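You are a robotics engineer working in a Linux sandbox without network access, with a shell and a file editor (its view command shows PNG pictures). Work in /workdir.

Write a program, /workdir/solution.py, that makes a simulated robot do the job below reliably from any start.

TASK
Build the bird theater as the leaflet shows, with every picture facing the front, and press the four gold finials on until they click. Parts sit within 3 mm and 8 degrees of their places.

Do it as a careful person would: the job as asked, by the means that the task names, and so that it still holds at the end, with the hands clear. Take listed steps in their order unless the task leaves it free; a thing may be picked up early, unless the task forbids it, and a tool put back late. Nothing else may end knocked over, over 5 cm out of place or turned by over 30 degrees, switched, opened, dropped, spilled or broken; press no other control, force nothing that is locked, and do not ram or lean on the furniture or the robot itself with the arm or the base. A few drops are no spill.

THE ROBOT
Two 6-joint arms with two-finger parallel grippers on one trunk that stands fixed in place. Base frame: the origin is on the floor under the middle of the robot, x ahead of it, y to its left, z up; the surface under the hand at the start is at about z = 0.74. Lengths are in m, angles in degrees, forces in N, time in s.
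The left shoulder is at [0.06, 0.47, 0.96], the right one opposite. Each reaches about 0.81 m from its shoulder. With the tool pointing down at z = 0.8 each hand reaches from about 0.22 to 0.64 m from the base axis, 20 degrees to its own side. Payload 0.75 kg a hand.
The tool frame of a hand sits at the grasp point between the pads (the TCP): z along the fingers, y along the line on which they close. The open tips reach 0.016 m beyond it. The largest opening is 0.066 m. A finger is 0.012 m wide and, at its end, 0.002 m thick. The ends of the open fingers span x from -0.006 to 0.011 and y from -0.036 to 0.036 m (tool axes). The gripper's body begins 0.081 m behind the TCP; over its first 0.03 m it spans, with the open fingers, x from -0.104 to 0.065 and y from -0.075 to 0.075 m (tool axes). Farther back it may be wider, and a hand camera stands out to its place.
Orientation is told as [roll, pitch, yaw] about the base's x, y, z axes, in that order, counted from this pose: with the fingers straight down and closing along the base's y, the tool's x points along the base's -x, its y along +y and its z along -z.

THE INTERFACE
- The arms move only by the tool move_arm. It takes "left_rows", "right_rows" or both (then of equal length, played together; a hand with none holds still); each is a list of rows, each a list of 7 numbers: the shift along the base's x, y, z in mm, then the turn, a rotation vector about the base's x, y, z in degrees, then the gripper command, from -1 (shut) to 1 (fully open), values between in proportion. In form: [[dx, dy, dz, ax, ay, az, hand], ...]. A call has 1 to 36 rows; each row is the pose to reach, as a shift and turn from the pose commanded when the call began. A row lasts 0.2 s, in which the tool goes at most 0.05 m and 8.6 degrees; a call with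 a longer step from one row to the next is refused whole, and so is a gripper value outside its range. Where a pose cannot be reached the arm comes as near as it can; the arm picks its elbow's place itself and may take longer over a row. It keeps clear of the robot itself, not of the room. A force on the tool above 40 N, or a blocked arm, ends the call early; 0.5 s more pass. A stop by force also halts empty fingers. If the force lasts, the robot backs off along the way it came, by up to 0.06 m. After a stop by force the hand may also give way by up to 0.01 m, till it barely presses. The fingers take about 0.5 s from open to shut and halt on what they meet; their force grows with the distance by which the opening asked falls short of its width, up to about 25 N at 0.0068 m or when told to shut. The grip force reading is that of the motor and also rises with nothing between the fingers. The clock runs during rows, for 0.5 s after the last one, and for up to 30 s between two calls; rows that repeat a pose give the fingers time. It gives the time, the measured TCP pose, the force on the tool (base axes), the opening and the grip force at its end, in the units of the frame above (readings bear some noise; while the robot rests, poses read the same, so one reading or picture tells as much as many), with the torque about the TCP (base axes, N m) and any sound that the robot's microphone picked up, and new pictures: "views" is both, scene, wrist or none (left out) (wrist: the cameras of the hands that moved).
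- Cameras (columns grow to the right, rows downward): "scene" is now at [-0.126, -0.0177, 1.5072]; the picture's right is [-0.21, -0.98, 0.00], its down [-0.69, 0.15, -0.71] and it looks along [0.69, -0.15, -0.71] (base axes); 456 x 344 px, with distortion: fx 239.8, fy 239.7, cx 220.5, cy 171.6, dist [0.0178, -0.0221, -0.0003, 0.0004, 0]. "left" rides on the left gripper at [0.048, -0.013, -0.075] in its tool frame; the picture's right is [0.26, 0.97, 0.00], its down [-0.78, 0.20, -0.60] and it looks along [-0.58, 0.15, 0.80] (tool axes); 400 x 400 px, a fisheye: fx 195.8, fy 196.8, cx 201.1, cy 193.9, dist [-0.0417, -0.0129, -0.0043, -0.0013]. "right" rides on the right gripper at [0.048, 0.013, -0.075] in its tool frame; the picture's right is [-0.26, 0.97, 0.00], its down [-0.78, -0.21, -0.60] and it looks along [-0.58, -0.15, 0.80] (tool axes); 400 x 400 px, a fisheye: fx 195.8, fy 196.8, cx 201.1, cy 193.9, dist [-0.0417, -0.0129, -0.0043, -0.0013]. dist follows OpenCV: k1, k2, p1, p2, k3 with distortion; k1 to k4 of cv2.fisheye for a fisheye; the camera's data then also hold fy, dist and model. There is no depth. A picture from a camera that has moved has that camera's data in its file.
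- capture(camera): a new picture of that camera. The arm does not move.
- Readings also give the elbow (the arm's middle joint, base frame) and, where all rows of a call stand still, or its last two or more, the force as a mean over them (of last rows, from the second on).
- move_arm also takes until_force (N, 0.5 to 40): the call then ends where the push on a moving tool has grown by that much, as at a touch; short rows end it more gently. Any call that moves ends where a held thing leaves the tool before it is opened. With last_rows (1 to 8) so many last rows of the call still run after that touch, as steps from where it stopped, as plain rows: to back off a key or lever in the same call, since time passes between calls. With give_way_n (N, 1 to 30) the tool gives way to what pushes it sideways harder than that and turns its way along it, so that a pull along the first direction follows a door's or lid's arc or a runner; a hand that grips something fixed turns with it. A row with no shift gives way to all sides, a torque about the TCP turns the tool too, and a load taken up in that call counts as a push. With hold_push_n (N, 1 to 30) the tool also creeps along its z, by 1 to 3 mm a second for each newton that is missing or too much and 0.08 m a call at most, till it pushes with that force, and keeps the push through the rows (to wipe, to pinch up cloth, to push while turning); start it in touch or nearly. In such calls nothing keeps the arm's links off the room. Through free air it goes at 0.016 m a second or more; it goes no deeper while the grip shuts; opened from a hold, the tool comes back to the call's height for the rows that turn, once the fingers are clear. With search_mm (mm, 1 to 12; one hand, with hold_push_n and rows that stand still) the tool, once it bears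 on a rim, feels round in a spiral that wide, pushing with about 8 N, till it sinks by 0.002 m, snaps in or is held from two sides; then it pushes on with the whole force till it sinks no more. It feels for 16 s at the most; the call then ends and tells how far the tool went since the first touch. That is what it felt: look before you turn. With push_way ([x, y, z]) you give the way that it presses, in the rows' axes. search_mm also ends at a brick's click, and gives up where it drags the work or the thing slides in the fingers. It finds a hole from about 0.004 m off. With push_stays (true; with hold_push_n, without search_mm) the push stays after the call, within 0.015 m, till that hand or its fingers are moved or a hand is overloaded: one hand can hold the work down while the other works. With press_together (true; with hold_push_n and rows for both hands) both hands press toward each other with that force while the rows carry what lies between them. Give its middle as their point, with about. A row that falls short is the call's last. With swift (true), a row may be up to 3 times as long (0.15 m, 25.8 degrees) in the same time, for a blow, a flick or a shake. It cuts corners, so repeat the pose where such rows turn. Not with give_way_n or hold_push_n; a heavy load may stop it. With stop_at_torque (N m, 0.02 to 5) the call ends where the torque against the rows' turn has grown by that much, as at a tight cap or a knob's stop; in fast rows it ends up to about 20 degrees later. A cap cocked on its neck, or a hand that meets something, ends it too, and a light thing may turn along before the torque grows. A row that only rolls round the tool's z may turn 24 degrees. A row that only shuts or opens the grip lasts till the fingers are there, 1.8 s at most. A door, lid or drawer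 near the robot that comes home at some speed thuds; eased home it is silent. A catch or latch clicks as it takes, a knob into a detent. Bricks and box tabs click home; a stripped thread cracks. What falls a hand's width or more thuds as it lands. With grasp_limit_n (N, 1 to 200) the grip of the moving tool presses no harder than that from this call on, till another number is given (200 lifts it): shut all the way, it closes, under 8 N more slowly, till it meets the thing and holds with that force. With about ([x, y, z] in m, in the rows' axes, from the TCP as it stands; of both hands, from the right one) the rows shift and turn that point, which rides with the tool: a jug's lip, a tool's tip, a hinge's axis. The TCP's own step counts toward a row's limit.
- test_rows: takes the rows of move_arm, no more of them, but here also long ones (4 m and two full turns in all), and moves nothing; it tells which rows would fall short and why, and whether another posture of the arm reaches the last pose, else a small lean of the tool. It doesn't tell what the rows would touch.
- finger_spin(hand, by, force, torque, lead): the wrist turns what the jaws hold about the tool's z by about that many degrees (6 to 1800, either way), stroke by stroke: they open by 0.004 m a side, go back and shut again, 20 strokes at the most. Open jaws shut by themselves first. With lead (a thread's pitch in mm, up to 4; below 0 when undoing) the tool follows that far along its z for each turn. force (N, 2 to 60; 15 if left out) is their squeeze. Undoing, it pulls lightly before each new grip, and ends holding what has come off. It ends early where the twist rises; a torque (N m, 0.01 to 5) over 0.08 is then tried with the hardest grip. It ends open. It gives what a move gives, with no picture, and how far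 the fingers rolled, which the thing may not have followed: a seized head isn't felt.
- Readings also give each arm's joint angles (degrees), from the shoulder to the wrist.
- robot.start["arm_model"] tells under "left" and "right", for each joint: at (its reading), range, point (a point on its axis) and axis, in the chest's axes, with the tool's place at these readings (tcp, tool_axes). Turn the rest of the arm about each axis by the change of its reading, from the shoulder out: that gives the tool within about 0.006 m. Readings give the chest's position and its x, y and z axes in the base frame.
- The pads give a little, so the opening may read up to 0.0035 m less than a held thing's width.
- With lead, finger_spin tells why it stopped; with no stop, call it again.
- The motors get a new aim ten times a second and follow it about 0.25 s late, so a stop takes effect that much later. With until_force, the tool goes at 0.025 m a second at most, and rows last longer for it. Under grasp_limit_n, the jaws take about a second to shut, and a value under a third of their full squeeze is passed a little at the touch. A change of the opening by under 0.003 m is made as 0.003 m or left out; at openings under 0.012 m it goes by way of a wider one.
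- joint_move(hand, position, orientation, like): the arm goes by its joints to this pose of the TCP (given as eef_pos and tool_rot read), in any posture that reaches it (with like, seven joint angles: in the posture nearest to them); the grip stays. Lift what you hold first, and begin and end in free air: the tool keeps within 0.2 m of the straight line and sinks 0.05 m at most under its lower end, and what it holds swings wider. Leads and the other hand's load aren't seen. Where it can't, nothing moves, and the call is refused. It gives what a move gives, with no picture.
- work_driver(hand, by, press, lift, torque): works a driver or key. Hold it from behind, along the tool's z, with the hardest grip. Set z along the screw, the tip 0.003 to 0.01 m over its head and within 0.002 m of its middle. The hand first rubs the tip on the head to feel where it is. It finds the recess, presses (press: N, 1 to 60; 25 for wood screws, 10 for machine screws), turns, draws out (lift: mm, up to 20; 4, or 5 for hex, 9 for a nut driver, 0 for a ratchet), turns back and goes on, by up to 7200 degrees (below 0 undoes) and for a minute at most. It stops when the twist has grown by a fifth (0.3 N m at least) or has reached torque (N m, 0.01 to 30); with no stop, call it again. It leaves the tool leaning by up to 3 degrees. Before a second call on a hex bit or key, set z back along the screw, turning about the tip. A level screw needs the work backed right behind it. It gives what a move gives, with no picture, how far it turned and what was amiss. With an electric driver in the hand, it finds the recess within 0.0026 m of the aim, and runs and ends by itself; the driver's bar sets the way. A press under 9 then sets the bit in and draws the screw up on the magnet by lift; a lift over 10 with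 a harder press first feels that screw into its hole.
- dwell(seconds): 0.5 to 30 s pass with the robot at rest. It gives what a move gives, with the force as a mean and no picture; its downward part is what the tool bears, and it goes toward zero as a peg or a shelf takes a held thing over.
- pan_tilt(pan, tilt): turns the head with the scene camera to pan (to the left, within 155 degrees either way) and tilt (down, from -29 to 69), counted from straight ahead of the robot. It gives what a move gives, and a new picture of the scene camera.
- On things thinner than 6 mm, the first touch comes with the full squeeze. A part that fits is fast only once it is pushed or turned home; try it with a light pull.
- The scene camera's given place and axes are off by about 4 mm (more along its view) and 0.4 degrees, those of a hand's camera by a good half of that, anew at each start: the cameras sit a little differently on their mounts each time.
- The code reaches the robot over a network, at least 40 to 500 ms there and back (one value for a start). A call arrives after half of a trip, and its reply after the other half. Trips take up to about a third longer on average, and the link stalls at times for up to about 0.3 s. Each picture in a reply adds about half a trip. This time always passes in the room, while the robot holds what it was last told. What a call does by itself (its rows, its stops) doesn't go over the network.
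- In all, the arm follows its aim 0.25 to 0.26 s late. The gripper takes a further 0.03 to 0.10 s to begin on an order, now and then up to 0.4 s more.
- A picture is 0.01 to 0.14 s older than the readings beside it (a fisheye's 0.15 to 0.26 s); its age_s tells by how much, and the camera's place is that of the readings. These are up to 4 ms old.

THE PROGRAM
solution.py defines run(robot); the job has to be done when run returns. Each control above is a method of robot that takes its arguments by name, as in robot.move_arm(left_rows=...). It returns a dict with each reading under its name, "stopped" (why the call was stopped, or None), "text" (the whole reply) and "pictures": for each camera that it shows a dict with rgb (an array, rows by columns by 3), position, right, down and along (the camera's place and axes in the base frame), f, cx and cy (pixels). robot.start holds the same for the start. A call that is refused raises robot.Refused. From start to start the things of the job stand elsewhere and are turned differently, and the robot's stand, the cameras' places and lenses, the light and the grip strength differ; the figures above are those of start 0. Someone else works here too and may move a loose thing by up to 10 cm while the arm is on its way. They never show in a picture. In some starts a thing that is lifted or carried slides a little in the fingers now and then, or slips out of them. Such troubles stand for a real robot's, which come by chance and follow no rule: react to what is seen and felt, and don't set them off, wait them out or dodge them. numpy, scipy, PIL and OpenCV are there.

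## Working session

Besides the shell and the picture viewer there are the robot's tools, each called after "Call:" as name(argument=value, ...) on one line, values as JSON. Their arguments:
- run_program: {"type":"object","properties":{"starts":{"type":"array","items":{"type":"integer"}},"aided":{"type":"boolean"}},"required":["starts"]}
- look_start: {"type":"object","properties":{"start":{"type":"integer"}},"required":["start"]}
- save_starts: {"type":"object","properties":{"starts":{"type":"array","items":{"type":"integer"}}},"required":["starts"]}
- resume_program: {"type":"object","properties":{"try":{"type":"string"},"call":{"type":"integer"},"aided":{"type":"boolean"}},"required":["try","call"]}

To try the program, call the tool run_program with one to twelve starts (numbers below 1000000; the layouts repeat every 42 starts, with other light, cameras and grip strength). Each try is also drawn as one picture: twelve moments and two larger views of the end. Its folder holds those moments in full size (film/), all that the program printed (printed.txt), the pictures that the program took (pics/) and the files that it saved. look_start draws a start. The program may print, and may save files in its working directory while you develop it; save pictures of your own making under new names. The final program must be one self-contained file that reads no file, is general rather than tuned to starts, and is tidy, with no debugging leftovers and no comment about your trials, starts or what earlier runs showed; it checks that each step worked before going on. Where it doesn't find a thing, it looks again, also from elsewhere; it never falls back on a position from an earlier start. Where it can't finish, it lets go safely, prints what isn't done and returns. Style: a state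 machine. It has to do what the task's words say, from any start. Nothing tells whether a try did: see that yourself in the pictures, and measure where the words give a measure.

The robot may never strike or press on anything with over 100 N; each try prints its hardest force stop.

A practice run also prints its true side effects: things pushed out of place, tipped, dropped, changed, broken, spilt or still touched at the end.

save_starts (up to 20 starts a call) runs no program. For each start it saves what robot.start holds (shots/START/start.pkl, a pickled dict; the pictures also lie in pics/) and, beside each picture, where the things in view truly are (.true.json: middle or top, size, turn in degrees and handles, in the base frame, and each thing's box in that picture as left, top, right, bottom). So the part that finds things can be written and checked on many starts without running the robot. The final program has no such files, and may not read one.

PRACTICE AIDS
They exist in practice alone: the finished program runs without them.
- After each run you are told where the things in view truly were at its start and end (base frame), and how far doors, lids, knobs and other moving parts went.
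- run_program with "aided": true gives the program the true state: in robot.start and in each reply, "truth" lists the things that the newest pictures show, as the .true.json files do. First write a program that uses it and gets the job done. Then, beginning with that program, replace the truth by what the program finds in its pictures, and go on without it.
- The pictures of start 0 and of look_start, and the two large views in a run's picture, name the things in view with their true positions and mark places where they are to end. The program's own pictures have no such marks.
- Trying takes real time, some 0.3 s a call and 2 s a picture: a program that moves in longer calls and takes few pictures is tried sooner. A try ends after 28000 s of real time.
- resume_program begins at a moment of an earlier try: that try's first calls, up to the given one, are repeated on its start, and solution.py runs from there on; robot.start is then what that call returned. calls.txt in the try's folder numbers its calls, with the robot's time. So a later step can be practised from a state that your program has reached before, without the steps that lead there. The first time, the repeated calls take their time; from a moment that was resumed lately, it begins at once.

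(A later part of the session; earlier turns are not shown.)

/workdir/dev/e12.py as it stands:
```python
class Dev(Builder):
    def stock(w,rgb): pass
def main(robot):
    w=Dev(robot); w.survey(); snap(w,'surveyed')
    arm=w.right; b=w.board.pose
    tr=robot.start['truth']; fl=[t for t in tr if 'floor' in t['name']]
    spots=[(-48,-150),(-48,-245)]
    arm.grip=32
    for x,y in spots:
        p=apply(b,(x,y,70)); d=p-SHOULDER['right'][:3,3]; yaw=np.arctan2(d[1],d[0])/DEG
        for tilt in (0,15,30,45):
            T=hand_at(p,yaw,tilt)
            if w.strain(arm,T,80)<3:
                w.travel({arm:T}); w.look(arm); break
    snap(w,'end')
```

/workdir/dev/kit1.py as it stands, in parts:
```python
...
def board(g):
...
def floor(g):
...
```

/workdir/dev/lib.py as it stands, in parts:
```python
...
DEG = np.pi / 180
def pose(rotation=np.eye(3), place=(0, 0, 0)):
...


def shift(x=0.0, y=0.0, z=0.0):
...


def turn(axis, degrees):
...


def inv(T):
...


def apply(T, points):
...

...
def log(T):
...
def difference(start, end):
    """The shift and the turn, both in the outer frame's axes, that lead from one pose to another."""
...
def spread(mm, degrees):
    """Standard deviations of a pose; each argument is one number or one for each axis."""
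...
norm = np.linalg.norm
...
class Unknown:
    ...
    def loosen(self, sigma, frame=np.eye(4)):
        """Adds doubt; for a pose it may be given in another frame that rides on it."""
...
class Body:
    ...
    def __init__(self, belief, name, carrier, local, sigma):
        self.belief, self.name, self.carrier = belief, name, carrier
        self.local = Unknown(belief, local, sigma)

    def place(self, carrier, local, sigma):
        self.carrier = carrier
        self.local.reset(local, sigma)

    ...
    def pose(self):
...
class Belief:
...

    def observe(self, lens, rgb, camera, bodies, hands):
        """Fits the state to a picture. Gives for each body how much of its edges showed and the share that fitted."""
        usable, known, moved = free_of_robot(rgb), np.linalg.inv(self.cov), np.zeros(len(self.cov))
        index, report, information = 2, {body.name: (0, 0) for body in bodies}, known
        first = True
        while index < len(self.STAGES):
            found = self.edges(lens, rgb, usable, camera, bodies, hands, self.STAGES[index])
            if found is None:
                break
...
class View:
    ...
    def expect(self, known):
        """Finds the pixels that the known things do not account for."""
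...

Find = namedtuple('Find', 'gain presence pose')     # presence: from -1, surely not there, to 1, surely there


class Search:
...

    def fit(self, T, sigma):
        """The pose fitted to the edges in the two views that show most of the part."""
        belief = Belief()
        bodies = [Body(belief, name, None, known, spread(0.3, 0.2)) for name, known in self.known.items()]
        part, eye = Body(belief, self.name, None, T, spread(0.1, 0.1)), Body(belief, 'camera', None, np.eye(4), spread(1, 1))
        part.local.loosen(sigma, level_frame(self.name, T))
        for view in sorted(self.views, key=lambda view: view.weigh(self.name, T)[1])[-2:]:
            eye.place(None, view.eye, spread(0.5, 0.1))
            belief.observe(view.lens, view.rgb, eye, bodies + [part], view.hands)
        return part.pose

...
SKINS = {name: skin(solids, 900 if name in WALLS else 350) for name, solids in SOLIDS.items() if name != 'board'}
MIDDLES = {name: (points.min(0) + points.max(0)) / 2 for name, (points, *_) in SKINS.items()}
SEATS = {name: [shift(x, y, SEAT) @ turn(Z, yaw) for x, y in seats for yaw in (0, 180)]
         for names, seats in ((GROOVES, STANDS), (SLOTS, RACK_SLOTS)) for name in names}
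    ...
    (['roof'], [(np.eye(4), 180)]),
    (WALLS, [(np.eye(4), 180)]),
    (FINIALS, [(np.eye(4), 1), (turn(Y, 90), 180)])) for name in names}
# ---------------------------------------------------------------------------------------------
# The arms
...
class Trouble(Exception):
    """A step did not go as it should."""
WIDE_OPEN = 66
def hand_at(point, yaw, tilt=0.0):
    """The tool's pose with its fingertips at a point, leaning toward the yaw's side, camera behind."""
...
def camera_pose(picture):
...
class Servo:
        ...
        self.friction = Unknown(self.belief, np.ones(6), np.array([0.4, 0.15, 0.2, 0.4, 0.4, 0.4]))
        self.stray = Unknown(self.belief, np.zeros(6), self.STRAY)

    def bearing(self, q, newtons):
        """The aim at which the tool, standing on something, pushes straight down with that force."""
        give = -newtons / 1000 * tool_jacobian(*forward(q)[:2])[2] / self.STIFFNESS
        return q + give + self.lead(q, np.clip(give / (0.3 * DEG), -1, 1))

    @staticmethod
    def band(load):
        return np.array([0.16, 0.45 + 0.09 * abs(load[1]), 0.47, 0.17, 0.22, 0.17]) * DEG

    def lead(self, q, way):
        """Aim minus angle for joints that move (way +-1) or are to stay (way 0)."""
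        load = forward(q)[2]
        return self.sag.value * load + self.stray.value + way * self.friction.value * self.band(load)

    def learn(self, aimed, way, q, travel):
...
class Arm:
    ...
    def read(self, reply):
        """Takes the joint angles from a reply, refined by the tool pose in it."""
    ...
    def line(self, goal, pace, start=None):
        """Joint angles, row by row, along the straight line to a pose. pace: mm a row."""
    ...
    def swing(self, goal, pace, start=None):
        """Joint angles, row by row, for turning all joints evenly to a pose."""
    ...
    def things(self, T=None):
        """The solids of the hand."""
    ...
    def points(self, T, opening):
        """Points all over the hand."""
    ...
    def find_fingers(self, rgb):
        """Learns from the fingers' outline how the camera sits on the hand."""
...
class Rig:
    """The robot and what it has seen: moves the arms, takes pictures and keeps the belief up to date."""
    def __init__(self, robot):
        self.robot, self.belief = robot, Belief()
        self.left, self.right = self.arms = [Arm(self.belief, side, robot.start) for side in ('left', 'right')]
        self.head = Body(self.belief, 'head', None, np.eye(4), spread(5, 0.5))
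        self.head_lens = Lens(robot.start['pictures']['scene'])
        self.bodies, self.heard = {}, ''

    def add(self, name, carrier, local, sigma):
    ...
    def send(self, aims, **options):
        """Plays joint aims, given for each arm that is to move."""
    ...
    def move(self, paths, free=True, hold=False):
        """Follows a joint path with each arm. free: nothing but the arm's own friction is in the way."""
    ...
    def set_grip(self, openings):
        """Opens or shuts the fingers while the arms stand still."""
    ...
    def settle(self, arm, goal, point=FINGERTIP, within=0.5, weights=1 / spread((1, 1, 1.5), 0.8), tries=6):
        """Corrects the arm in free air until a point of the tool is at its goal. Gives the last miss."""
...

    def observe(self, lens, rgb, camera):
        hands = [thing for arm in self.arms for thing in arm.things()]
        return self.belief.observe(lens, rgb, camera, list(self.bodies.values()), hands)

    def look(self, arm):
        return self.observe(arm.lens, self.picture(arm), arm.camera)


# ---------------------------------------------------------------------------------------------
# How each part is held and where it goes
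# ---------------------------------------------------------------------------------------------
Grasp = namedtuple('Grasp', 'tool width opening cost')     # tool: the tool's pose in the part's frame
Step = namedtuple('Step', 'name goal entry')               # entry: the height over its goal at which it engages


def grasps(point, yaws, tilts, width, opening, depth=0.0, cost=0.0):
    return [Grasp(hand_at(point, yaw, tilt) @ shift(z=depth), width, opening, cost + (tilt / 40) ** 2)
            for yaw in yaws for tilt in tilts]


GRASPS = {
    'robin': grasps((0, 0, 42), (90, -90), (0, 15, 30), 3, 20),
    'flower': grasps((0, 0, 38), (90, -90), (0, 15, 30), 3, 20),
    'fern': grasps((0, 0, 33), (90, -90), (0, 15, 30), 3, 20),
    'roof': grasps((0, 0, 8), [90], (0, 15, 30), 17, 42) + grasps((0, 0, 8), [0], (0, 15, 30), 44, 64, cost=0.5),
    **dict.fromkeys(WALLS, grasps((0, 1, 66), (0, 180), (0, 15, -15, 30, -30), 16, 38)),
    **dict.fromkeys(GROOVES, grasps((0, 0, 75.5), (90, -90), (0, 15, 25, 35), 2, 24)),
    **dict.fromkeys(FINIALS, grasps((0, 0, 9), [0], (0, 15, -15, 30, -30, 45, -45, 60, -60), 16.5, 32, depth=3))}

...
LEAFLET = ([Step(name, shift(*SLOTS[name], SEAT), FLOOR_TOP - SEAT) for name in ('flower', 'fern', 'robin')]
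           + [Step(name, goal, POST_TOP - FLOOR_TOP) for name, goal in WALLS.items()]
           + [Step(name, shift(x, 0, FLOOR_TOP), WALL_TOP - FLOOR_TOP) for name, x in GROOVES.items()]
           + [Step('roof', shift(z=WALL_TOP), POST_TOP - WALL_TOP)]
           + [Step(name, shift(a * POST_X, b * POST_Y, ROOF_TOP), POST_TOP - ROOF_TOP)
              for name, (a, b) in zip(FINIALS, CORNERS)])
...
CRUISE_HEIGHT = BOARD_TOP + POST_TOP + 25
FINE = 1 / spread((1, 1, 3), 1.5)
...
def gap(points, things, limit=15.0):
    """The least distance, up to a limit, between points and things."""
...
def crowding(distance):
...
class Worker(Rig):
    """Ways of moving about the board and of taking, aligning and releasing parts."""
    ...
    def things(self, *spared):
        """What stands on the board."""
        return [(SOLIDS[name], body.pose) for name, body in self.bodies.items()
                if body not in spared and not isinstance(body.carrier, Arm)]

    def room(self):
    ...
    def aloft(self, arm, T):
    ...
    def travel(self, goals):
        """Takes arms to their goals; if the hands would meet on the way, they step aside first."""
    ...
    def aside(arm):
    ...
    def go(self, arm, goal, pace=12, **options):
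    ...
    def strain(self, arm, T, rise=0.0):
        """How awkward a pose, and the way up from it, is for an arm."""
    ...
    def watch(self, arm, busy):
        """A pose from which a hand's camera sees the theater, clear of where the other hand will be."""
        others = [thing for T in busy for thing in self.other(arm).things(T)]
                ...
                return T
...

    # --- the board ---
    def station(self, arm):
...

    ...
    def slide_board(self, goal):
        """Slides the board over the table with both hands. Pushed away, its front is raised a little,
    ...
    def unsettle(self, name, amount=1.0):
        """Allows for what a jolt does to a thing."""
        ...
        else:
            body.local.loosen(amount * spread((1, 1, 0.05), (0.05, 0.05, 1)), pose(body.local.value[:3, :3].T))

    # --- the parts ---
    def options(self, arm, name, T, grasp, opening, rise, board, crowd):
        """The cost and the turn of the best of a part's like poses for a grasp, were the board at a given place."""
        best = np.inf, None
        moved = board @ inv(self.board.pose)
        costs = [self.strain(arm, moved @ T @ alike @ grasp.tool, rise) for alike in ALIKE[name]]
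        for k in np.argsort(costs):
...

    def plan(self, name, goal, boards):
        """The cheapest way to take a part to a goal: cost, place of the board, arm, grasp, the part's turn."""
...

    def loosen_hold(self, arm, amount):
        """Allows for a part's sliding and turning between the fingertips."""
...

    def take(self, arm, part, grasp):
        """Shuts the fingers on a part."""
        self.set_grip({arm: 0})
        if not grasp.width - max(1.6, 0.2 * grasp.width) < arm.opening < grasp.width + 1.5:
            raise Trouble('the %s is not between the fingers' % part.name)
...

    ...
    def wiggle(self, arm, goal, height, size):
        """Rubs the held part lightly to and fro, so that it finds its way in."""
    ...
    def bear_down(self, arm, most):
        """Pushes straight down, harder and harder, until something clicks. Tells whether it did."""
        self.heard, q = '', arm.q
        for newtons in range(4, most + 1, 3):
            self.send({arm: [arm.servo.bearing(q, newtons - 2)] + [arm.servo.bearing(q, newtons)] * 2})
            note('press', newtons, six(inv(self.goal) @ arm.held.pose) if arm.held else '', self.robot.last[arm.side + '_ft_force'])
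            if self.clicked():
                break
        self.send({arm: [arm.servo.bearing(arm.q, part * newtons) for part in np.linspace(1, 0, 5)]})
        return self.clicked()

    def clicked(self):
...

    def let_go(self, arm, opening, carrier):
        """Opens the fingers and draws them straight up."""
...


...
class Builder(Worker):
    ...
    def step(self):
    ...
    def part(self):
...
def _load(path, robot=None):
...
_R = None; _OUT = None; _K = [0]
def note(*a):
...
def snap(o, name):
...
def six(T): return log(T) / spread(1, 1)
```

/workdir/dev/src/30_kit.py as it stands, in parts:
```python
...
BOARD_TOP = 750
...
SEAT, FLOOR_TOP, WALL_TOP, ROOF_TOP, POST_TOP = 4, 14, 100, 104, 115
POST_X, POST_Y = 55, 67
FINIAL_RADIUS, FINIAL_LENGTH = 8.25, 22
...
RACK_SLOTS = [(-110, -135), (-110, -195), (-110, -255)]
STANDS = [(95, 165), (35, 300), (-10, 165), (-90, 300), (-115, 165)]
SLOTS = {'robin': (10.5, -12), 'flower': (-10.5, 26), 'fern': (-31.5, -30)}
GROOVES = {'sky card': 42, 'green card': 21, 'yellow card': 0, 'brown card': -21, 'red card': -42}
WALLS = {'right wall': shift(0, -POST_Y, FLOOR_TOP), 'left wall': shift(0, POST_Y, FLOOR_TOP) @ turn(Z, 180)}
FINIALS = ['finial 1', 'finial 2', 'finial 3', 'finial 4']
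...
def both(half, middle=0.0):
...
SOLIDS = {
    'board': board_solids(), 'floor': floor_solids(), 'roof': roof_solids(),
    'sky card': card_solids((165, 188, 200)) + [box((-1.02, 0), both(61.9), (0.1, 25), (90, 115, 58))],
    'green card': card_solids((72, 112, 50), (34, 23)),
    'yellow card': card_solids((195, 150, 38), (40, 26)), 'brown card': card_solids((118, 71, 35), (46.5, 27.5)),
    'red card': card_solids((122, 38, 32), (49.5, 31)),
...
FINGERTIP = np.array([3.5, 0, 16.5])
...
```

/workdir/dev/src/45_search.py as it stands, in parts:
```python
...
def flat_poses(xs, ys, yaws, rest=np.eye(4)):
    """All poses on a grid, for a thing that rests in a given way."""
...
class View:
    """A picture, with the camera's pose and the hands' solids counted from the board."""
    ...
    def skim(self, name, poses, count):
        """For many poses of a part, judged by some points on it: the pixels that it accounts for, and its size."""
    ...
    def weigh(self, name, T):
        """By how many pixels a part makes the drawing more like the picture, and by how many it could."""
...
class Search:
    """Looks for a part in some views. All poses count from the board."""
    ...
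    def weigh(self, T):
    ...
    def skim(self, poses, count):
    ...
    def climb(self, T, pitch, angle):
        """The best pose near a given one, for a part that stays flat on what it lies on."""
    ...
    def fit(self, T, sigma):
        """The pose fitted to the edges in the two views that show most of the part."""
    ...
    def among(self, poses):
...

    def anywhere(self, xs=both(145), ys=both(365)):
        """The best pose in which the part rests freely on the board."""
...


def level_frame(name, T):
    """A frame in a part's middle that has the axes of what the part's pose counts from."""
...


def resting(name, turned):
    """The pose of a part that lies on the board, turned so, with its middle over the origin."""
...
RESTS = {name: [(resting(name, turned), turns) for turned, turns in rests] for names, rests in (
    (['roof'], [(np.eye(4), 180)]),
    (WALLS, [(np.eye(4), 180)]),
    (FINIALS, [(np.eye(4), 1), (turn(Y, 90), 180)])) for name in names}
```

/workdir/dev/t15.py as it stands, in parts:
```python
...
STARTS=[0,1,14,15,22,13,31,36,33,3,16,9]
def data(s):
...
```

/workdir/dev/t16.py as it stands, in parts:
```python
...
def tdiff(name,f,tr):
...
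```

```bash
cd /workdir/dev; python3 - <<'E'
p='src/45_search.py'; s=open(p).read()
a=s.index("    def anywhere("); b=s.index("def level_frame")
s=s[:a]+'''    def resting(self, rest, turns, xs, ys):
        """The best poses in which the part rests on the board in one way: it and its look-alike."""
        pitch, angle = (7, 30) if self.name in FINIALS else (18, 15)
        poses = flat_poses(np.arange(*xs, pitch), np.arange(*ys, pitch), range(0, turns, angle), rest)
        poses = poses[np.argsort(-self.skim(poses, 12 if self.name in FINIALS else 30))[:300]]
        poses = poses[np.argsort(-self.skim(poses, 200))[:5]]
        T = self.among([self.climb(T, pitch, angle) for T in poses]).pose
        middle = T @ level_frame(self.name, T)
        yaws = (0,) if turns == 1 else (0, 90) if self.name == 'roof' else (0, 180)
        return [self.fit(middle @ turn(Z, yaw) @ inv(middle) @ T, spread((3, 3, 0), (0, 0, angle / 3 * (turns > 1)))) for yaw in yaws]

    def anywhere(self, xs=both(145), ys=both(365)):
        return self.among([T for rest, turns in RESTS[self.name] for T in self.resting(rest, turns, xs, ys)])


'''+s[b:]
open(p,'w').write(s)
E
./mk e12.py; cat > t19.py <<'E'
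from t16 import *
for s in STARTS[int(sys.argv[1])::2]:
    V,tr=data(s); V=[View(*v) for v in V]; known={'board':np.eye(4),'floor':np.eye(4)}; t0=time.time(); out=[]
    for names,seats in ((GROOVES,STANDS),(SLOTS,RACK_SLOTS)):
        for n,(x,y) in zip(names,seats): known[n]=shift(x,y,SEAT)
    known['right wall']=shift(-70,-335); known['left wall']=shift(122,300)@turn(Z,90)
    r=[t for t in tr if 'roof' in t[0]][0]; known['roof']=shift(*r[1][:2])@turn(Z,r[2]+90)
    F=[t for t in tr if 'finial' in t[0]]
    for n,t in zip(FINIALS,F): known[n]=shift(*t[1][:2])@(np.eye(4) if t[3]<10 else turn(Z,t[2]+180)@RESTS[n][1][0])
    for n,t in zip(FINIALS,F):
        k={a:b for a,b in known.items() if a!=n}; v=V[9] if t[1][1]>-200 else V[10]
        S=Search([v],k,n); c=[S.weigh(T) for rest,turns in RESTS[n] for T in S.resting(rest,turns,both(20,t[1][0]),both(20,t[1][1]))]
        f=max(c,key=lambda f:f.gain); t2=[(a[0],a[1],(a[2]+360)%360-180,a[3]) for a in tr]
        out.append(tdiff(n,f,t2)+' %s'%[int(x.gain) for x in c])
    print(s,' | '.join(out),'%.1fs'%(time.time()-t0),flush=True)
E
export OMP_NUM_THREADS=1 OPENBLAS_NUM_THREADS=1; python3 t19.py 0 > /tmp/a & python3 t19.py 1 > /tmp/b; wait; cat /tmp/a /tmp/b
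```

```text
0 f1 d1 st/st p0.84 [323, 276, 272] | f2 d0 50/49 p0.80 [291, 396, 377] | f3 d0 st/st p0.80 [346, 253, 233] | f4 d1 st/st p0.82 [358, 251, 232] 4.5s
14 f1 d0 -95/-96 p0.80 [336, 408, 435] | f2 d1 104/103 p0.79 [341, 500, 455] | f3 d1 st/st p0.84 [333, 287, 275] | f4 d0 111/111 p0.79 [353, 453, 388] 4.4s
22 f1 d0 179/-172 p0.75 [215, 253, 255] | f2 d0 70/67 p0.82 [332, 462, 434] | f3 d0 33/35 p0.65 [269, 346, 309] | f4 d1 st/st p0.83 [364, 271, 287] 4.4s
31 f1 d0 102/102 p0.80 [344, 465, 446] | f2 d0 st/st p0.81 [380, 243, 189] | f3 d0 st/st p0.80 [362, 210, 189] | f4 d1 st/st p0.79 [358, 288, 238] 4.5s
33 f1 d0 st/st p0.78 [378, 328, 270] | f2 d0 st/st p0.78 [399, 310, 251] | f3 d0 st/st p0.80 [349, 265, 258] | f4 d1 st/st p0.85 [374, 294, 280] 4.6s
16 f1 d1 st/st p0.83 [313, 274, 271] | f2 d0 st/st p0.84 [377, 236, 195] | f3 d0 st/st p0.81 [331, 279, 264] | f4 d1 st/st p0.81 [360, 279, 284] 4.7s
1 f1 d1 st/-111 p0.84 [82, 70, 36] | f2 d1 -99/-102 p0.79 [275, 391, 427] | f3 d0 st/st p0.83 [359, 277, 264] | f4 d1 -29/-27 p0.73 [309, 371, 338] 4.1s
15 f1 d0 80/78 p0.55 [223, 265, 250] | f2 d0 st/st p0.78 [341, 218, 195] | f3 d1 -76/-72 p0.48 [207, 228, 279] | f4 d1 159/159 p0.71 [306, 414, 373] 4.4s
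13 f1 d0 st/st p0.78 [378, 337, 287] | f2 d0 st/st p0.77 [401, 305, 254] | f3 d1 24/16 p0.47 [11, 27, -17] | f4 d1 st/st p0.80 [352, 265, 264] 4.2s
36 f1 d0 -125/-126 p0.74 [319, 350, 400] | f2 d0 st/st p0.78 [348, 236, 216] | f3 d0 st/st p0.79 [283, 228, 233] | f4 d0 st/st p0.80 [345, 237, 191] 4.6s
3 f1 d1 st/st p0.80 [313, 257, 258] | f2 d0 st/st p0.81 [360, 229, 178] | f3 d1 st/st p0.79 [330, 266, 252] | f4 d1 st/st p0.81 [349, 222, 214] 4.5s
9 f1 d0 st/st p0.84 [371, 314, 295] | f2 d0 st/st p0.81 [355, 245, 201] | f3 d0 st/st p0.83 [369, 240, 199] | f4 d1 st/st p0.80 [359, 284, 248] 4.7s
```

```bash
cd /workdir/dev; cat > t20.py <<'E'
from lib import *
from lib import _load
import glob
run=sys.argv[1]; line=[]; last=None
for p in sorted(glob.glob('/workdir/runs/%s/obs/*.pkl'%run)):
    w,lens,rgb,cam,tr=_load(p); rgb=rgb.astype(np.float32)
    if not w.todo or w.step.name not in w.bodies or w.arm is None: continue
    rep=w.observe(lens,rgb,cam); B=inv(w.board.pose); n=w.step.name
    v=View(lens,rgb,B@cam.pose,[(s,B@T) for a in w.arms for s,T in a.things()])
    known={k:B@b.pose for k,b in w.bodies.items() if k!=n}; v.expect(known); g,wo=v.weigh(n,B@w.part.pose)
    c=w.part.carrier; st='H' if isinstance(c,Arm) else 'P' if c is w.floor else 'B'
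    if n!=last: print('\n'+n,end=': '); last=n
    print('%s%s %.2f/%d e%.2f/%d |'%(st,'o' if cam.carrier is w.arm else 'w',g/(wo+10),wo,rep[n][1],rep[n][0]),end=' ')
E
export OMP_NUM_THREADS=1 OPENBLAS_NUM_THREADS=1; python3 t20.py 018_start21 > /tmp/a & python3 t20.py 019_start21 > /tmp/b; wait; cat /tmp/a /tmp/b
```

```text
flower: Bo 0.80/252 e0.81/40 | Bo 0.86/409 e0.82/51 | Hw 0.69/273 e0.81/27 | Ho 0.78/339 e0.82/26 | Hw 0.65/272 e0.79/26 | Ho 0.77/339 e0.82/27 | Pw 0.69/291 e0.81/23 | Po 0.91/255 e0.82/30 | 
fern: Bo 0.72/185 e0.83/28 | Bo 0.74/350 e0.74/40 | Hw 0.58/178 e0.85/14 | Ho 0.75/257 e0.66/23 | Hw 0.56/177 e0.78/18 | Ho 0.75/254 e0.70/21 | Pw 0.64/206 e0.84/19 | Po 0.85/233 e0.82/25 | 
robin: Bo 0.57/143 e0.79/32 | Bo 0.61/294 e0.71/44 | Hw 0.65/208 e0.82/24 | Ho 0.49/246 e0.65/26 | Hw 0.67/183 e0.79/18 | Ho 0.51/221 e0.61/30 | Pw 0.66/211 e0.78/26 | Po 0.43/158 e0.61/29 | 
right wall: Bo 0.74/1354 e0.66/219 | Bo 0.14/2299 e0.49/293 | Hw 0.76/2437 e0.72/127 | Ho 0.27/5457 e0.56/304 | Hw 0.74/2504 e0.72/128 | Ho 0.24/5458 e0.55/308 | Pw 0.90/1824 e0.73/107 | Po 0.27/3084 e0.72/210 | 
left wall: Bo 0.90/3279 e0.82/205 | Bw 0.86/306 e0.78/14 | Bo 0.86/1368 e0.80/57 | Bw 0.48/64 e0.72/4 | Bo 0.92/3200 e0.83/203 | Bw 0.92/305 e0.79/13 | Bo -0.02/1228 e0.80/187 | Bo -0.15/2179 e0.75/250 | Hw 0.72/2359 e0.71/124 | Ho -0.04/5375 e0.50/295 | Hw 0.74/2280 e0.69/117 | Ho -0.02/5348 e0.47/305 | Pw 0.87/1439 e0.74/102 | Po 0.18/2915 e0.61/209 | 
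sky card: Bo 0.96/1269 e0.72/174 | Bo 0.89/2383 e0.68/225 | Hw 0.81/1450 e0.66/87 | Ho 0.86/2554 e0.55/167 | Hw 0.85/1410 e0.65/89 | Ho 0.87/2683 e0.50/173 | Pw 0.51/761 e0.63/24 | Po 0.81/1146 e0.81/123 | 
sky card: Bo 0.95/1387 e0.70/182 | Bo 0.91/2241 e0.68/217 | Hw 0.81/1447 e0.66/90 | Ho 0.86/2627 e0.55/174 | Hw 0.85/1416 e0.65/89 | Ho 0.86/2691 e0.52/175 | Pw 0.50/764 e0.64/25 | Po 0.80/1628 e0.68/172 | 
green card: Bo 0.88/998 e0.67/141 | Bo 0.86/1798 e0.67/225 | Hw 0.82/2890 e0.79/130 | Ho 0.70/1785 e0.56/182 | Hw 0.80/2868 e0.76/130 | Ho 0.72/1858 e0.46/170 | Pw 0.43/1136 e0.36/44 | Po 0.52/1231 e0.34/141 | 
yellow card: Bo 0.93/1188 e0.63/166 | Bo 0.93/1864 e0.63/221 | Hw 0.79/3065 e0.63/151 | Ho 0.86/1944 e0.59/161 | Hw 0.77/3030 e0.63/138 | Ho 0.85/1936 e0.55/163 | Pw 0.54/1246 e0.70/47 | Po 0.73/1080 e0.58/155 | 
brown card: Bo 0.76/860 e0.56/144 | Bo 0.71/1486 e0.67/227 | Hw 0.63/2935 e0.58/164 | Ho 0.67/1167 e0.57/164 | Hw 0.63/2827 e0.50/153 | Ho 0.59/1128 e0.49/147 | Pw 0.51/1024 e0.19/57 | Po 0.51/554 e0.38/134 | 
red card: Bo 0.85/843 e0.55/125 | Bo 0.84/1505 e0.67/197 | Hw 0.34/2903 e0.64/168 | Ho 0.64/1363 e0.53/163 | Hw 0.41/2781 e0.59/146 | Ho 0.68/1368 e0.47/155 | Pw 0.39/1289 e0.22/62 | Po 0.78/752 e0.31/149 | 
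roof: Bw 0.00/0 e0.00/0 | Bo 0.83/6405 e0.82/285 | Bw 0.00/0 e0.00/0 | Bo 0.76/5520 e0.78/248 | Bw 0.00/0 e0.00/0 | Bo 0.84/6340 e0.83/277 | Bo 0.65/20685 e0.80/446 | Bo 0.54/28559 e0.78/513 | Hw -0.05/922 e0.60/155 | Ho 0.29/34736 e0.74/500 | Hw 0.18/1152 e0.44/174 | Ho 0.31/34972 e0.73/501 | Pw 0.63/2342 e0.50/183 | Po 0.68/23124 e0.77/419 | 
finial 1: Bo 0.83/587 e0.59/38 | Bo 0.87/963 e0.50/48 | Hw 0.35/45 e0.45/7 | Ho 0.64/1286 e0.45/29 | 
```

```bash
cd /workdir/dev; cp -r src src_ctx4; python3 - <<'E'
p='src/30_kit.py'; s=open(p).read()
s=s.replace("WALLS = {'right wall': shift(0, -POST_Y, FLOOR_TOP), 'left wall': shift(0, POST_Y, FLOOR_TOP) @ turn(Z, 180)}","WALLS = {'wall 1': shift(0, -POST_Y, FLOOR_TOP), 'wall 2': shift(0, POST_Y, FLOOR_TOP) @ turn(Z, 180)}")
open(p,'w').write(s)

p='src/45_search.py'; s=open(p).read()
s=s.replace('''    def fit(self, T, sigma):''','''    def fit(self, T, sigma, frame):''').replace("part.local.loosen(sigma, level_frame(self.name, T))","part.local.loosen(sigma, frame)")
a=s.index("    def resting(self"); b=s.index("def level_frame")
s=s[:a]+'''    def likeliest(self, poses, count):
        poses = poses[np.argsort(-self.skim(poses, 12 if self.name in FINIALS else 30))[:300]]
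        return poses[np.argsort(-self.skim(poses, 200))[:count]]

    def resting(self, rest, turns, xs, ys):
        """The best poses in which the part rests on the board in one way: it and its look-alike."""
        pitch, angle = (7, 30) if self.name in FINIALS else (18, 15)
        poses = flat_poses(np.arange(*xs, pitch), np.arange(*ys, pitch), range(0, turns, angle), rest)
        T = self.among([self.climb(T, pitch, angle) for T in self.likeliest(poses, 5)]).pose
        middle, sigma = T @ level_frame(self.name, T), spread((3, 3, 0), (0, 0, angle / 3 * (turns > 1)))
        twins = [middle @ turn(Z, yaw) @ inv(middle) @ T for yaw in (0, 90 if self.name == 'roof' else 180)[:turns]]
        return [self.fit(twin, sigma, level_frame(self.name, twin)) for twin in twins]

    def on_board(self, xs=both(145), ys=both(365)):
        """The part's pose in a stand or the rack, or else lying free."""
        finds = [self.among(SEATS[self.name])] if self.name in SEATS else []
        if not finds or finds[0].presence < PRESENT:
            finds += [self.among(self.resting(rest, turns, xs, ys)) for rest, turns in RESTS[self.name]]
        return max(finds, key=lambda find: find.gain)

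    def in_hand(self, T, tips):
        """The pose of a part that may have slid and turned between the fingertips."""
        slides = np.array([shift(x, 0, z) @ turn(Y, angle) for x in range(-15, 16, 3) for z in range(-9, 22, 3)
                           for angle in range(-40, 41, 5)])
        poses = [T, *self.likeliest(tips @ slides @ inv(tips) @ T, 3)]
        return self.among([self.fit(P, spread((3, 0.2, 3), (0.5, 4, 0.5)), inv(P) @ tips) for P in poses])


'''+s[b:]
s=s.replace("surely there\n","surely there\nPRESENT = 0.22\n")
s=s.replace("    (WALLS, [(np.eye(4), 180)]),\n","    (WALLS, [(np.eye(4), 180)]),\n    ([*GROOVES, *SLOTS], [(turn(Y, 90), 360), (turn(Y, -90), 360)]),\n")
open(p,'w').write(s)

p='src/50_arm.py'; s=open(p).read()
s=s.replace("self.bodies, self.heard = {}, ''","self.bodies, self.views, self.heard = {}, [], ''")
a=s.index("    def observe(self, lens")
s=s[:a]+'''    def observe(self, lens, rgb, camera):
        """Fits the belief to a picture, and keeps the picture for searching."""
        hands = [thing for arm in self.arms for thing in arm.things()]
        report = self.belief.observe(lens, rgb, camera, list(self.bodies.values()), hands)
        to_board = inv(self.bodies['board'].pose)
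        self.views.append(View(lens, rgb, to_board @ camera.pose, [(solids, to_board @ T) for solids, T in hands]))
        return report

    def look(self, arm):
        return self.observe(arm.lens, self.picture(arm), arm.camera)

    def search(self, name):
        to_board = inv(self.bodies['board'].pose)
        return Search(self.views, {other: to_board @ body.pose for other, body in self.bodies.items()
                                   if other != name and not body.lost}, name)


'''
s=s.replace("report = self.belief.observe(lens, rgb, camera, list(self.bodies.values()), hands)","report = self.belief.observe(lens, rgb, camera, [body for body in self.bodies.values() if not body.lost], hands)")
open(p,'w').write(s)

p='src/40_belief.py'; s=open(p).read()
s=s.replace("self.belief, self.name, self.carrier = belief, name, carrier\n","self.belief, self.name, self.carrier, self.lost = belief, name, carrier, False\n")
s=s.replace("        self.carrier = carrier\n        self.local.reset","        self.carrier, self.lost = carrier, False\n        self.local.reset")
open(p,'w').write(s)

p='src/55_jobs.py'; s=open(p).read()
s=s.replace("(0, 15, -15, 30, -30, 45, -45, 60, -60), 16.5, 32, depth=3))}","range(-90, 91, 15), 16.5, 30, depth=2.5))}")
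s=s.replace("cost + (tilt / 40) ** 2)","cost + min(abs(tilt) / 40, 1.2) ** 2)")
s=s.replace("Step = namedtuple('Step', 'name goal entry')               # entry: the height over its goal at which it engages","Step = namedtuple('Step', 'name goal entry')               # entry: the height over its goal at which it engages\nPlan = namedtuple('Plan', 'cost board arm grasp')\nNO_PLAN = Plan(np.inf, None, None, None)")
open(p,'w').write(s)

p='src/60_skills.py'; s=open(p).read()
s=s.replace("if body not in spared and not isinstance(body.carrier, Arm)]","if body not in spared and not body.lost and not isinstance(body.carrier, Arm)]")
s=s.replace("body.local.loosen(amount * spread((1, 1, 0.05), (0.05, 0.05, 1)), pose(body.local.value[:3, :3].T))","body.local.loosen(amount * spread((1, 1, 0.05), (0.05, 0.05, 1)), level_frame(name, body.local.value))")
a=s.index("    def plan(self"); b=s.index("    def loosen_hold")
s=s[:a]+'''    def plan(self, name, start, goal, best=NO_PLAN):
        """The cheapest way to take a part from one pose to another, if it is cheaper than a given one."""
        here, crowd = self.board.pose, {}
        boards = [(None, 0)] + [(T, 1.5) for T in map(self.station, self.arms) if norm(difference(here, T)[:2]) > 25]
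        for (slide, toll), arm, grasp in itertools.product(boards, self.arms, GRASPS[name]):
            board, cost, turns = here if slide is None else slide, toll + grasp.cost, []
            for T, opening in ((start, grasp.opening), (goal, grasp.width + 12)):
                if cost < best.cost:
                    more, turned = self.options(arm, name, T, grasp, opening, board, crowd)
                    cost, turns = cost + more, turns + [turned]
            if cost < best.cost:
                best = Plan(cost, slide, arm, grasp._replace(tool=turns[0] @ grasp.tool))
        return best

    def free_places(self, name):
        """Places on the board, near a part and with room around them, the best first."""
        part, board = self.bodies[name], self.board.pose
        things, arm = self.things(part), self.left if (inv(board) @ part.pose)[1, 3] > 0 else self.right
        places = [board @ shift(x, arm.sign * y) for x in range(-80, 101, 20) for y in range(130, 331, 20)]
        radius = norm(SKINS[name][0] - MIDDLES[name], axis=1).max()
        costs = [self.strain(arm, T @ hand_at((0, 0, 0), 0), 100) + norm(difference(T, part.pose)[:2]) / 200
                 - gap(apply(T, [(0, 0, 200)]), [], 1) * 0 - self.elbow_room(T, things, radius + 60) / 15 for T in places]
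        return [places[k] for k in np.argsort(costs)]

    @staticmethod
    def elbow_room(T, things, limit):
        """How far the nearest upright thing is from a place on the board."""
        raised = [([solid for solid in solids if apply(P, solid.corners)[:, 2].max() > BOARD_TOP + 3], P) for solids, P in things]
        return gap(apply(T, [(0, 0, 6)]), [thing for thing in raised if thing[0]], limit)

'''+s[b:]
s=s.replace("- gap(apply(T, [(0, 0, 200)]), [], 1) * 0 - self.elbow_room(T, things, radius + 60) / 15","- gap(apply(T, [(0, 0, 6)]), things, radius + 60) / 15")
a=s.index("    @staticmethod\n    def elbow_room"); b=s.index("    def loosen_hold"); s=s[:a]+s[b:]
s=s.replace("        things, arm = self.things(part), self.left if (inv(board) @ part.pose)[1, 3] > 0 else self.right\n","        things = [(SOLIDS['board'][1:], board)] + self.things(part, self.board)\n        arm = self.left if (inv(board) @ part.pose)[1, 3] > 0 else self.right\n")
s=s.replace("def options(self, arm, name, T, grasp, opening, rise, board, crowd):","def options(self, arm, name, T, grasp, opening, board, crowd):")
s=s.replace("        moved = board @ inv(self.board.pose)\n","        moved, rise = board @ inv(self.board.pose), CRUISE_HEIGHT - T[2, 3]\n")
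s=s.replace("""        self.heard, q = '', arm.q
        for newtons in range(4, most + 1, 3):
            self.send({arm: [arm.servo.bearing(q, newtons - 2)] + [arm.servo.bearing(q, newtons)] * 2})
            note('press', newtons, six(inv(self.goal) @ arm.held.pose) if arm.held else '', self.robot.last[arm.side + '_ft_force'])
            if self.clicked():
                break
""","""        q, newtons = arm.q, 1
        while newtons < most and not self.clicked():
            newtons += 3
            self.send({arm: [arm.servo.bearing(q, newtons - 2)] + [arm.servo.bearing(q, newtons)] * 2})
""")
s=s.replace('''    def let_go(self, arm, opening, carrier):''','''    def holds(self, arm, width):
        return width - max(1.6, 0.2 * width) < arm.opening < width + 1.5

    def let_go(self, arm, opening, carrier):''')
s=s.replace("if not grasp.width - max(1.6, 0.2 * grasp.width) < arm.opening < grasp.width + 1.5:","if not self.holds(arm, grasp.width):")
s=s.replace('''    # --- the board ---''','''    def peer(self, point, height, turned):
        """An arm and a pose of it from which its camera sees a point of the board from close by."""
        options = []
        for arm, tilt, rise in itertools.product(self.arms, (0, 15, 30), (0, 30, 80)):
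            dx, dy, _ = point - arm.base.pose[:3, 3]
            T = hand_at(point + Z * (height + rise), np.arctan2(dy, dx) / DEG + turned, tilt)
            cost = self.strain(arm, T, 80) + rise / 20 + tilt / 30
            if cost < 6:
                options.append((cost + crowding(gap(arm.points(T, WIDE_OPEN), self.things() + self.room()) - 6), arm, T))
        cost, arm, T = min(options, key=lambda option: option[0], default=(np.inf, None, None))
        return (arm, T) if cost < np.inf else (None, None)

    # --- the board ---''')
open(p,'w').write(s)
E
cat > src/70_builder.py <<'E'
# ---------------------------------------------------------------------------------------------
# The state machine: each state is a method that returns the next one
# ---------------------------------------------------------------------------------------------
class Builder(Worker):
    # Fingertips' x, y and z, yaw, tilt and opening for views of the whole board
    TOUR = [(-30, 260, 200, 0, 0, 66), (20, 240, 170, 90, 0, 38), (20, 210, 150, 65, 30, 66), (-30, 300, 150, 15, 25, 66)]
    TROUBLES_PER_STEP = 7

    def __init__(self, robot):
        super().__init__(robot)
        self.todo, self.troubles, self.tours = list(LEAFLET), 0, 0
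        self.arm = self.grasp = self.turned = self.origin = None
        self.inspected = set()

    def run(self):
        state = self.survey
        while state:
            try:
                state = state()
            except (Trouble, self.robot.Refused) as trouble:
                state = self.troubled(trouble)

    def troubled(self, trouble):
        print('Trouble:', trouble)
        self.troubles += 1
        if self.troubles > self.TROUBLES_PER_STEP + 2:
            return None
        return self.recover if self.troubles <= self.TROUBLES_PER_STEP else self.give_up

    @property
    def step(self):
        return self.todo[0]

    @property
    def part(self):
        return self.bodies[self.step.name]

    @property
    def goal(self):
        return self.floor.pose @ self.step.goal

    # --- finding things ---
    def survey(self):
        """Looks over the whole board with all three cameras, which also calibrates arms and cameras."""
        self.views, away = [], {arm: self.aside(arm) for arm in self.arms}
        if self.board:
            self.travel(away)
        else:
            self.move({arm: arm.swing(goal, 35) for arm, goal in away.items()})
        picture = self.robot.pan_tilt(pan=(0, 12, -12)[self.tours % 3], tilt=52)['pictures']['scene']
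        rgb = picture['rgb'].astype(np.float32)
        self.head.place(None, camera_pose(picture), spread(5, 0.5))
        self.take_board(*find_board(self.head_lens, rgb, self.head.pose))
        self.observe(self.head_lens, rgb, self.head)
        x, y = min(self.board.pose[0, 3] - 120, 400), self.board.pose[1, 3] / 2
        x, lower = x + (0, 50, 20)[self.tours % 3], (0, 15, -30)[self.tours % 3]
        for k, (dx, dy, z, yaw, tilt, opening) in enumerate(self.TOUR):
            for arm in self.arms:
                arm.grip = opening
            self.travel({arm: hand_at((x + dx, y + arm.sign * (dy - lower), BOARD_TOP + z), -arm.sign * yaw, tilt) for arm in self.arms})
            for arm in self.arms:
                rgb = self.picture(arm)
                if k < 2 and not self.tours:
                    arm.find_fingers(rgb)
                self.observe(arm.lens, rgb, arm.camera)
        if not self.tours:
            self.home = self.board.pose
        self.tours += 1
        return self.take_stock

    def take_board(self, T, score):
        sigma = spread((6, 6, 0.3), (0.05, 0.05, 1.5))
        if self.board is None:
            if score < 0.3:
                raise Trouble('the board is not to be seen')
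            self.home, self.board = T, self.add('board', None, T, sigma)
            self.floor = self.add('floor', self.board, np.eye(4), spread((0.4, 0.4, 0.1), (0.05, 0.05, 0.3)))
            for name in ['green card', 'yellow card', 'brown card', 'red card', 'sky card', *SLOTS, 'roof', *WALLS, *FINIALS]:
                self.add(name, self.board, np.eye(4), sigma).lost = True
        elif score > 0.3 and norm(difference(self.board.pose, T)[:2]) > 25:
            self.board.place(None, T, sigma)

    def take_stock(self):
        """Finds the parts whose places are not known in the pictures at hand."""
        missing = [name for name, body in self.bodies.items() if body.lost and not self.find(name)]
        if missing:
            raise Trouble('not found: ' + ', '.join(missing))
        return self.choose

    def find(self, name, reach=None):
        """Searches the pictures for a part, all over the board or near where it was."""
        part = self.bodies[name]
        middle = apply(inv(self.board.pose) @ part.pose, MIDDLES[name])
        found = self.search(name).on_board(*([both(reach, value) for value in middle[:2]] if reach else []))
        part.lost = found.presence < PRESENT
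        if not part.lost:
            part.place(self.board, found.pose, spread(0.1, 0.1))
            self.unsettle(name, 1.5)
            self.inspected.discard(name)
        return not part.lost

    def inspect(self):
        """Looks from close by how the finials lie."""
        self.views, names = [], [name for name in self.interchangeable() if name not in self.inspected]
        for name, turned in zip(names * 2 if len(names) == 1 else names, (-30, 40, -30, 40)):
            arm, T = self.peer(apply(self.bodies[name].pose, MIDDLES[name]), 45, turned)
            if arm:
                arm.grip = WIDE_OPEN
                self.travel({arm: T})
                self.look(arm)
        if self.views and not all([self.find(name, 25) or self.find(name) for name in names]):
            raise Trouble('a finial is gone')
        self.inspected.update(names)
        return self.choose

    def confirm(self, part, arms, least=0.35):
        """Looks at a part, and checks by its edges and colours that it is where it is thought to be."""
        self.views = []
        counts, shares = np.array([self.look(arm)[part.name] for arm in arms]).T
        presence = self.search(part.name).weigh(inv(self.board.pose) @ part.pose).presence
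        if counts @ shares / (counts.sum() + 3) + 0.4 * presence < least:
            raise Trouble('the %s is not where it should be' % part.name)

    # --- planning ---
    def interchangeable(self):
        """The parts that would do for the next step."""
        if not self.step.entry or self.part.carrier is self.floor:
            return [self.step.name]
        return [step.name for step in self.todo if SOLIDS[step.name] is SOLIDS[self.step.name]]

    def choose(self):
        """Picks the part, the arm, the grasp and the place of the board for the next step."""
        if not self.todo:
            return self.put_back
        if self.step.name in FINIALS and self.part.carrier is self.board and not self.inspected.issuperset(self.interchangeable()):
            return self.inspect
        for name in self.bodies:
            self.unsettle(name, 0.3)
        plan = NO_PLAN
        for name in self.interchangeable():
            better = self.plan(name, self.bodies[name].pose, self.goal, plan)
            if better is not plan:
                plan = better
                self.swap(name)
        if plan.cost > 5 and self.step.entry and self.detour(plan.cost - 2):
            return self.choose
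        if plan is NO_PLAN:
            raise Trouble('there is no way to move the %s' % self.step.name)
        if plan.board is not None:
            self.slide_board(plan.board)
            self.inspected.clear()
            return self.choose
        self.arm, self.grasp = plan.arm, plan.grasp
        return self.fetch

    def swap(self, name):
        other = {name: self.step.name, self.step.name: name}
        self.todo = [step._replace(name=other.get(step.name, step.name)) for step in self.todo]

    def detour(self, limit):
        """Adds a step that lays the part down in a handier way, if that costs less than the limit."""
        best = limit, None
        for name in self.interchangeable():
            if name in SEATS:
                continue
            place = self.free_places(name)[0]
            for T in [place @ turn(Z, yaw) @ rest for rest, turns in RESTS[name] for yaw in range(0, 360, 30)[:turns]]:
                cost = self.plan(name, T, self.goal, NO_PLAN._replace(cost=min(best[0], 5))).cost
                if cost < min(best[0], 5):
                    cost += self.plan(name, self.bodies[name].pose, T, NO_PLAN._replace(cost=best[0] - cost)).cost
                    if cost < best[0] - 1e-6:
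                        best = cost, Step(name, inv(self.floor.pose) @ T, 0)
            if best[1]:
                self.swap(name)
                self.todo.insert(0, best[1])
                return True
        return False

    # --- putting a part in ---
    def fetch(self):
        """Takes the part, looking at it on the way down."""
        arm, part, grasp, other = self.arm, self.part, self.grasp, self.other(self.arm)
        tall = apply(part.pose, SKINS[part.name][0])[:, 2].max() - apply(part.pose @ grasp.tool, FINGERTIP)[2]
        view = self.watch(other, [part.pose @ grasp.tool, self.placing(inv(grasp.tool))])
        arm.grip, other.grip = grasp.opening, WIDE_OPEN
        goals = {arm: shift(z=tall + 40) @ part.pose @ grasp.tool}
        if norm(difference(other.pose, view) / spread(1, 1)) > 10:
            goals[other] = view
        self.travel(goals)
        for height in (tall + 6, 0):
            self.unsettle(part.name)
            self.confirm(part, [arm], 0.35 if self.troubles else 0.45)
            self.go(arm, shift(z=height) @ part.pose @ grasp.tool, 10)
        self.settle(arm, part.pose @ grasp.tool, within=1.5, tries=3)
        self.origin = inv(self.floor.pose) @ part.pose
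        self.take(arm, part, grasp)
        self.go(arm, shift(z=30) @ arm.pose, 6, free=False)
        return self.carry

    def placing(self, held):
        """The tool's pose at which a part that is held so sits at its goal."""
        grasp = self.grasp._replace(tool=inv(held))
        cost, turned = self.options(self.arm, self.step.name, self.goal, grasp, grasp.width + 12, self.board.pose, {})
        if cost == np.inf:
            raise Trouble('the %s cannot be set in as it is held' % self.step.name)
        return self.goal @ turned @ grasp.tool

    def over(self, height):
        """The tool's pose at which the held part is so high over its goal."""
        return shift(z=height) @ self.goal @ self.turned @ inv(self.part.local.value)

    def carry(self):
        """Brings the part over its place."""
        arm, part = self.arm, self.part
        self.turned = inv(self.goal) @ self.placing(part.local.value) @ part.local.value
        self.travel({arm: self.over(self.step.entry + 22)})
        self.loosen_hold(arm, 2)
        self.confirm(part, [self.other(arm), arm])
        self.heard = ''
        return self.insert if self.step.entry else self.set_down

    def set_down(self):
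        """Lays the part on the board."""
        self.go(self.arm, self.over(5), 6)
        self.lower(self.arm, self.goal @ self.turned, -1, 1.5)
        self.let_go(self.arm, self.grasp.width + 10, self.board)
        self.inspected.discard(self.todo.pop(0).name)
        return self.choose

    def insert(self):
        """Lines the part up, feels it into its opening and lowers it to its seat."""
        arm, part, entry = self.arm, self.part, self.step.entry
        for attempt in range(4):
            self.go(arm, self.over(entry + 5), 6, free=not attempt)
            self.loosen_hold(arm, 0.5 + attempt)
            self.confirm(part, [self.other(arm), arm])
            self.settle(arm, self.over(entry + 5), part.local.value[:3, 3], 0.9, FINE, 3)
            goal = self.goal @ self.turned
            if self.lower(arm, goal, entry - 2.5, 1.5) > entry - 1.8:
                self.wiggle(arm, goal, entry - 2.5, 3.2 + 0.6 * attempt)
            if self.lower(arm, goal, entry - 7, 1.5, hold=True) < entry - 3.5:
                break
        else:
            raise Trouble('the %s does not go in' % part.name)
        for height in np.linspace(entry - 7, -2, int(entry / 20) + 2)[1:]:
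            if self.lower(arm, goal, height, 4, hold=True) > max(height, 0) + 3:
                self.wiggle(arm, goal, height, 3)
        if part.name in FINIALS:
            self.bear_down(arm, 16)
        self.let_go(arm, max(14, self.grasp.width + 10), self.floor)
        return self.check

    def check(self):
        """Looks whether the part sits in its place."""
        part = self.part
        if part.name in FINIALS:
            part.place(self.floor, self.step.goal @ self.turned, spread(1, 1))
        self.confirm(part, [self.other(self.arm), self.arm], 0.25)
        middle = shift(*MIDDLES[part.name])
        miss = log(inv(self.goal @ self.turned @ middle) @ part.pose @ middle) / spread(1, 1)
        note('PLACED', part.name, miss)
        if part.name in FINIALS and not self.clicked():
            return self.press
        if norm(miss[:2]) > 3 or abs(miss[2]) > 2.2 or norm(miss[3:5]) > 7:
            raise Trouble('the %s does not sit right' % part.name)
        self.todo.pop(0)
        self.troubles = 0
        return self.choose

    def press(self):
        """Presses a finial that has not clicked yet with the shut fingertips."""
        arm, top = self.arm, self.part.pose @ inv(self.turned)
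        options = [(*self.options(arm, self.step.name, top, grasp, 0, self.board.pose, {}), grasp)
                   for grasp in grasps((0, 0, FINIAL_LENGTH), [0], (0, 15, 30), 0, 0)]
        cost, turned, grasp = min(options, key=lambda option: option[0] + option[2].cost)
        if cost == np.inf:
            raise Trouble('the %s is out of reach' % self.step.name)
        arm.grip, top = 0, top @ turned @ grasp.tool
        self.travel({arm: shift(z=20) @ top})
        self.look(arm)
        self.go(arm, shift(z=4) @ top, 6)
        self.settle(arm, shift(z=4) @ top, within=0.7, weights=FINE)
        self.go(arm, shift(z=-1.5) @ top, 1.5, free=False)
        self.bear_down(arm, 25)
        self.go(arm, shift(z=35) @ top, 8, free=False)
        if not self.clicked():
            raise Trouble('the %s has not clicked' % self.step.name)
        arm.grip = WIDE_OPEN
        return self.check

    # --- after a trouble, and at the end ---
    def recover(self):
        """Finds out where the part has got to, and goes on from there."""
        arm = self.arm
        if arm and arm.held and self.holds(arm, self.grasp.width):
            return self.refind_in_hand
        if arm and arm.held:
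            arm.held.place(self.board, inv(self.board.pose) @ arm.held.pose, spread(1, 1))
            arm.held.lost, arm.held = True, None
        self.withdraw()
        if self.board and self.todo and not self.part.lost:
            if self.part.carrier is self.floor:
                return self.choose
            if self.troubles < 2 and self.views and self.find(self.step.name):
                return self.choose
            self.part.lost = True
        return self.survey

    def withdraw(self):
        """Opens the fingers a little and lifts the hands clear."""
        self.set_grip({arm: min(max(arm.grip, arm.opening + 10), WIDE_OPEN) for arm in self.arms})
        self.move({arm: arm.line(self.aloft(arm, arm.pose), 12) for arm in self.arms}, free=False)

    def refind_in_hand(self):
        """Lifts the part clear and measures anew how it is held."""
        arm, part = self.arm, self.part
        self.go(arm, self.aloft(arm, arm.pose), 8, free=False)
        self.views, part.lost = [], True
        for camera in (self.other(arm), arm):
            self.look(camera)
        to_board, tips = inv(self.board.pose), arm.pose @ shift(*FINGERTIP)
        found = self.search(part.name).in_hand(to_board @ part.pose, to_board @ tips)
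        part.place(arm, inv(to_board @ arm.pose) @ found.pose, spread(0.3, 0.6))
        self.loosen_hold(arm, 1)
        return self.carry

    def put_back(self):
        """Slides the board back to where it lay."""
        goal = shift(x=-8) @ self.home
        if norm(difference(self.board.pose, goal)[:2]) > 20:
            self.slide_board(goal)
            return self.put_back
        self.travel({arm: self.aside(arm) for arm in self.arms})

    def give_up(self):
        print('Not done:', ', '.join(dict.fromkeys(step.name for step in self.todo)))
        self.todo = []
        self.withdraw()
        return self.put_back


E
cat > e13.py <<'E'
def drive(w,state):
    while state:
        name=state.__name__
        if name in('choose','insert','press','recover'): snap(w,name+'_'+(w.step.name.replace(' ','') if w.todo else 'end'))
        t=time.process_time()
        try: state=state()
        except (Trouble,w.robot.Refused) as e: note('TROUBLE',name,e); state=w.troubled(e)
        note('STATE',name,'took %.1f'%(time.process_time()-t),w.step.name if w.todo else '',w.arm and w.arm.side,six(w.grasp.tool) if name=='choose' and w.grasp else '')
RESUME=None
def main(robot):
    if RESUME:
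        w=_load(RESUME,robot); drive(w,getattr(w,os.path.basename(RESUME).split('_')[0]))
    else:
        w=Builder(robot); drive(w,w.survey)
E
cat >> harness.py <<'E'
Rig.__getstate__ = lambda self: {**self.__dict__, 'views': []}
_weigh = Search.among
def _among(self, poses):
    f = _weigh(self, poses); self.last = f; return f
_on = Search.on_board
def _on_board(self, *a):
    t = time.process_time(); f = _on(self, *a)
    if _R is not None: note('  FIND', self.name, 'gain %.0f presence %.2f' % f[:2], apply(f.pose, MIDDLES[self.name]), 'x', f.pose[:3, 0], 'z', f.pose[:3, 2], '%.1fs' % (time.process_time() - t))
    return f
Search.on_board = _on_board
_confirm = Builder.confirm
def _confirmed(self, part, arms, least=0.35):
    reps = []; look = self.look
    self.__dict__['_reps'] = None
    def spy(arm):
        r = Rig.look(self, arm); reps.append(r[part.name]); return r
    Builder.look = lambda s, arm: spy(arm)
    try: return _confirm(self, part, arms, least)
    finally:
        del Builder.look
        if len(reps) == len(arms):
            c, s = np.array(reps).T; p = self.search(part.name).weigh(inv(self.board.pose) @ part.pose).presence
            note('  CONFIRM', part.name, 'held' if isinstance(part.carrier, Arm) else part.carrier.name, '%.2f = e%.2f p%.2f' % (c @ s / (c.sum() + 3) + .4 * p, c @ s / (c.sum() + 3), p), six(part.local.value @ self.grasp.tool if 0 else inv(self.grasp.tool) @ inv(part.local.value)) if isinstance(part.carrier, Arm) else '')
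Builder.confirm = _confirmed
_bear = Worker.bear_down
def _bearing(self, arm, most):
    n = _R.n; r = _bear(self, arm, most); note('  PRESS', r, 'calls', _R.n - n, [l[3][arm.side + '_ft_force'] for l in _R.log[n - _R.n - 1:]][-3:-1]); return r
Worker.bear_down = _bearing
_fb = find_board
def find_board(*a):
    r = _fb(*a)
    if _R is not None: note('  BOARD', r[0][:3, 3], r[1])
    return r
E
sed -i 's/EXP:-usual.py e11.py/EXP:-e13.py/' mkr; ./mk e13.py; python3 -c "import lib"; python3 -m pyflakes lib.py 2>&1 | head
```

```text
python3.13: No module named pyflakes
```

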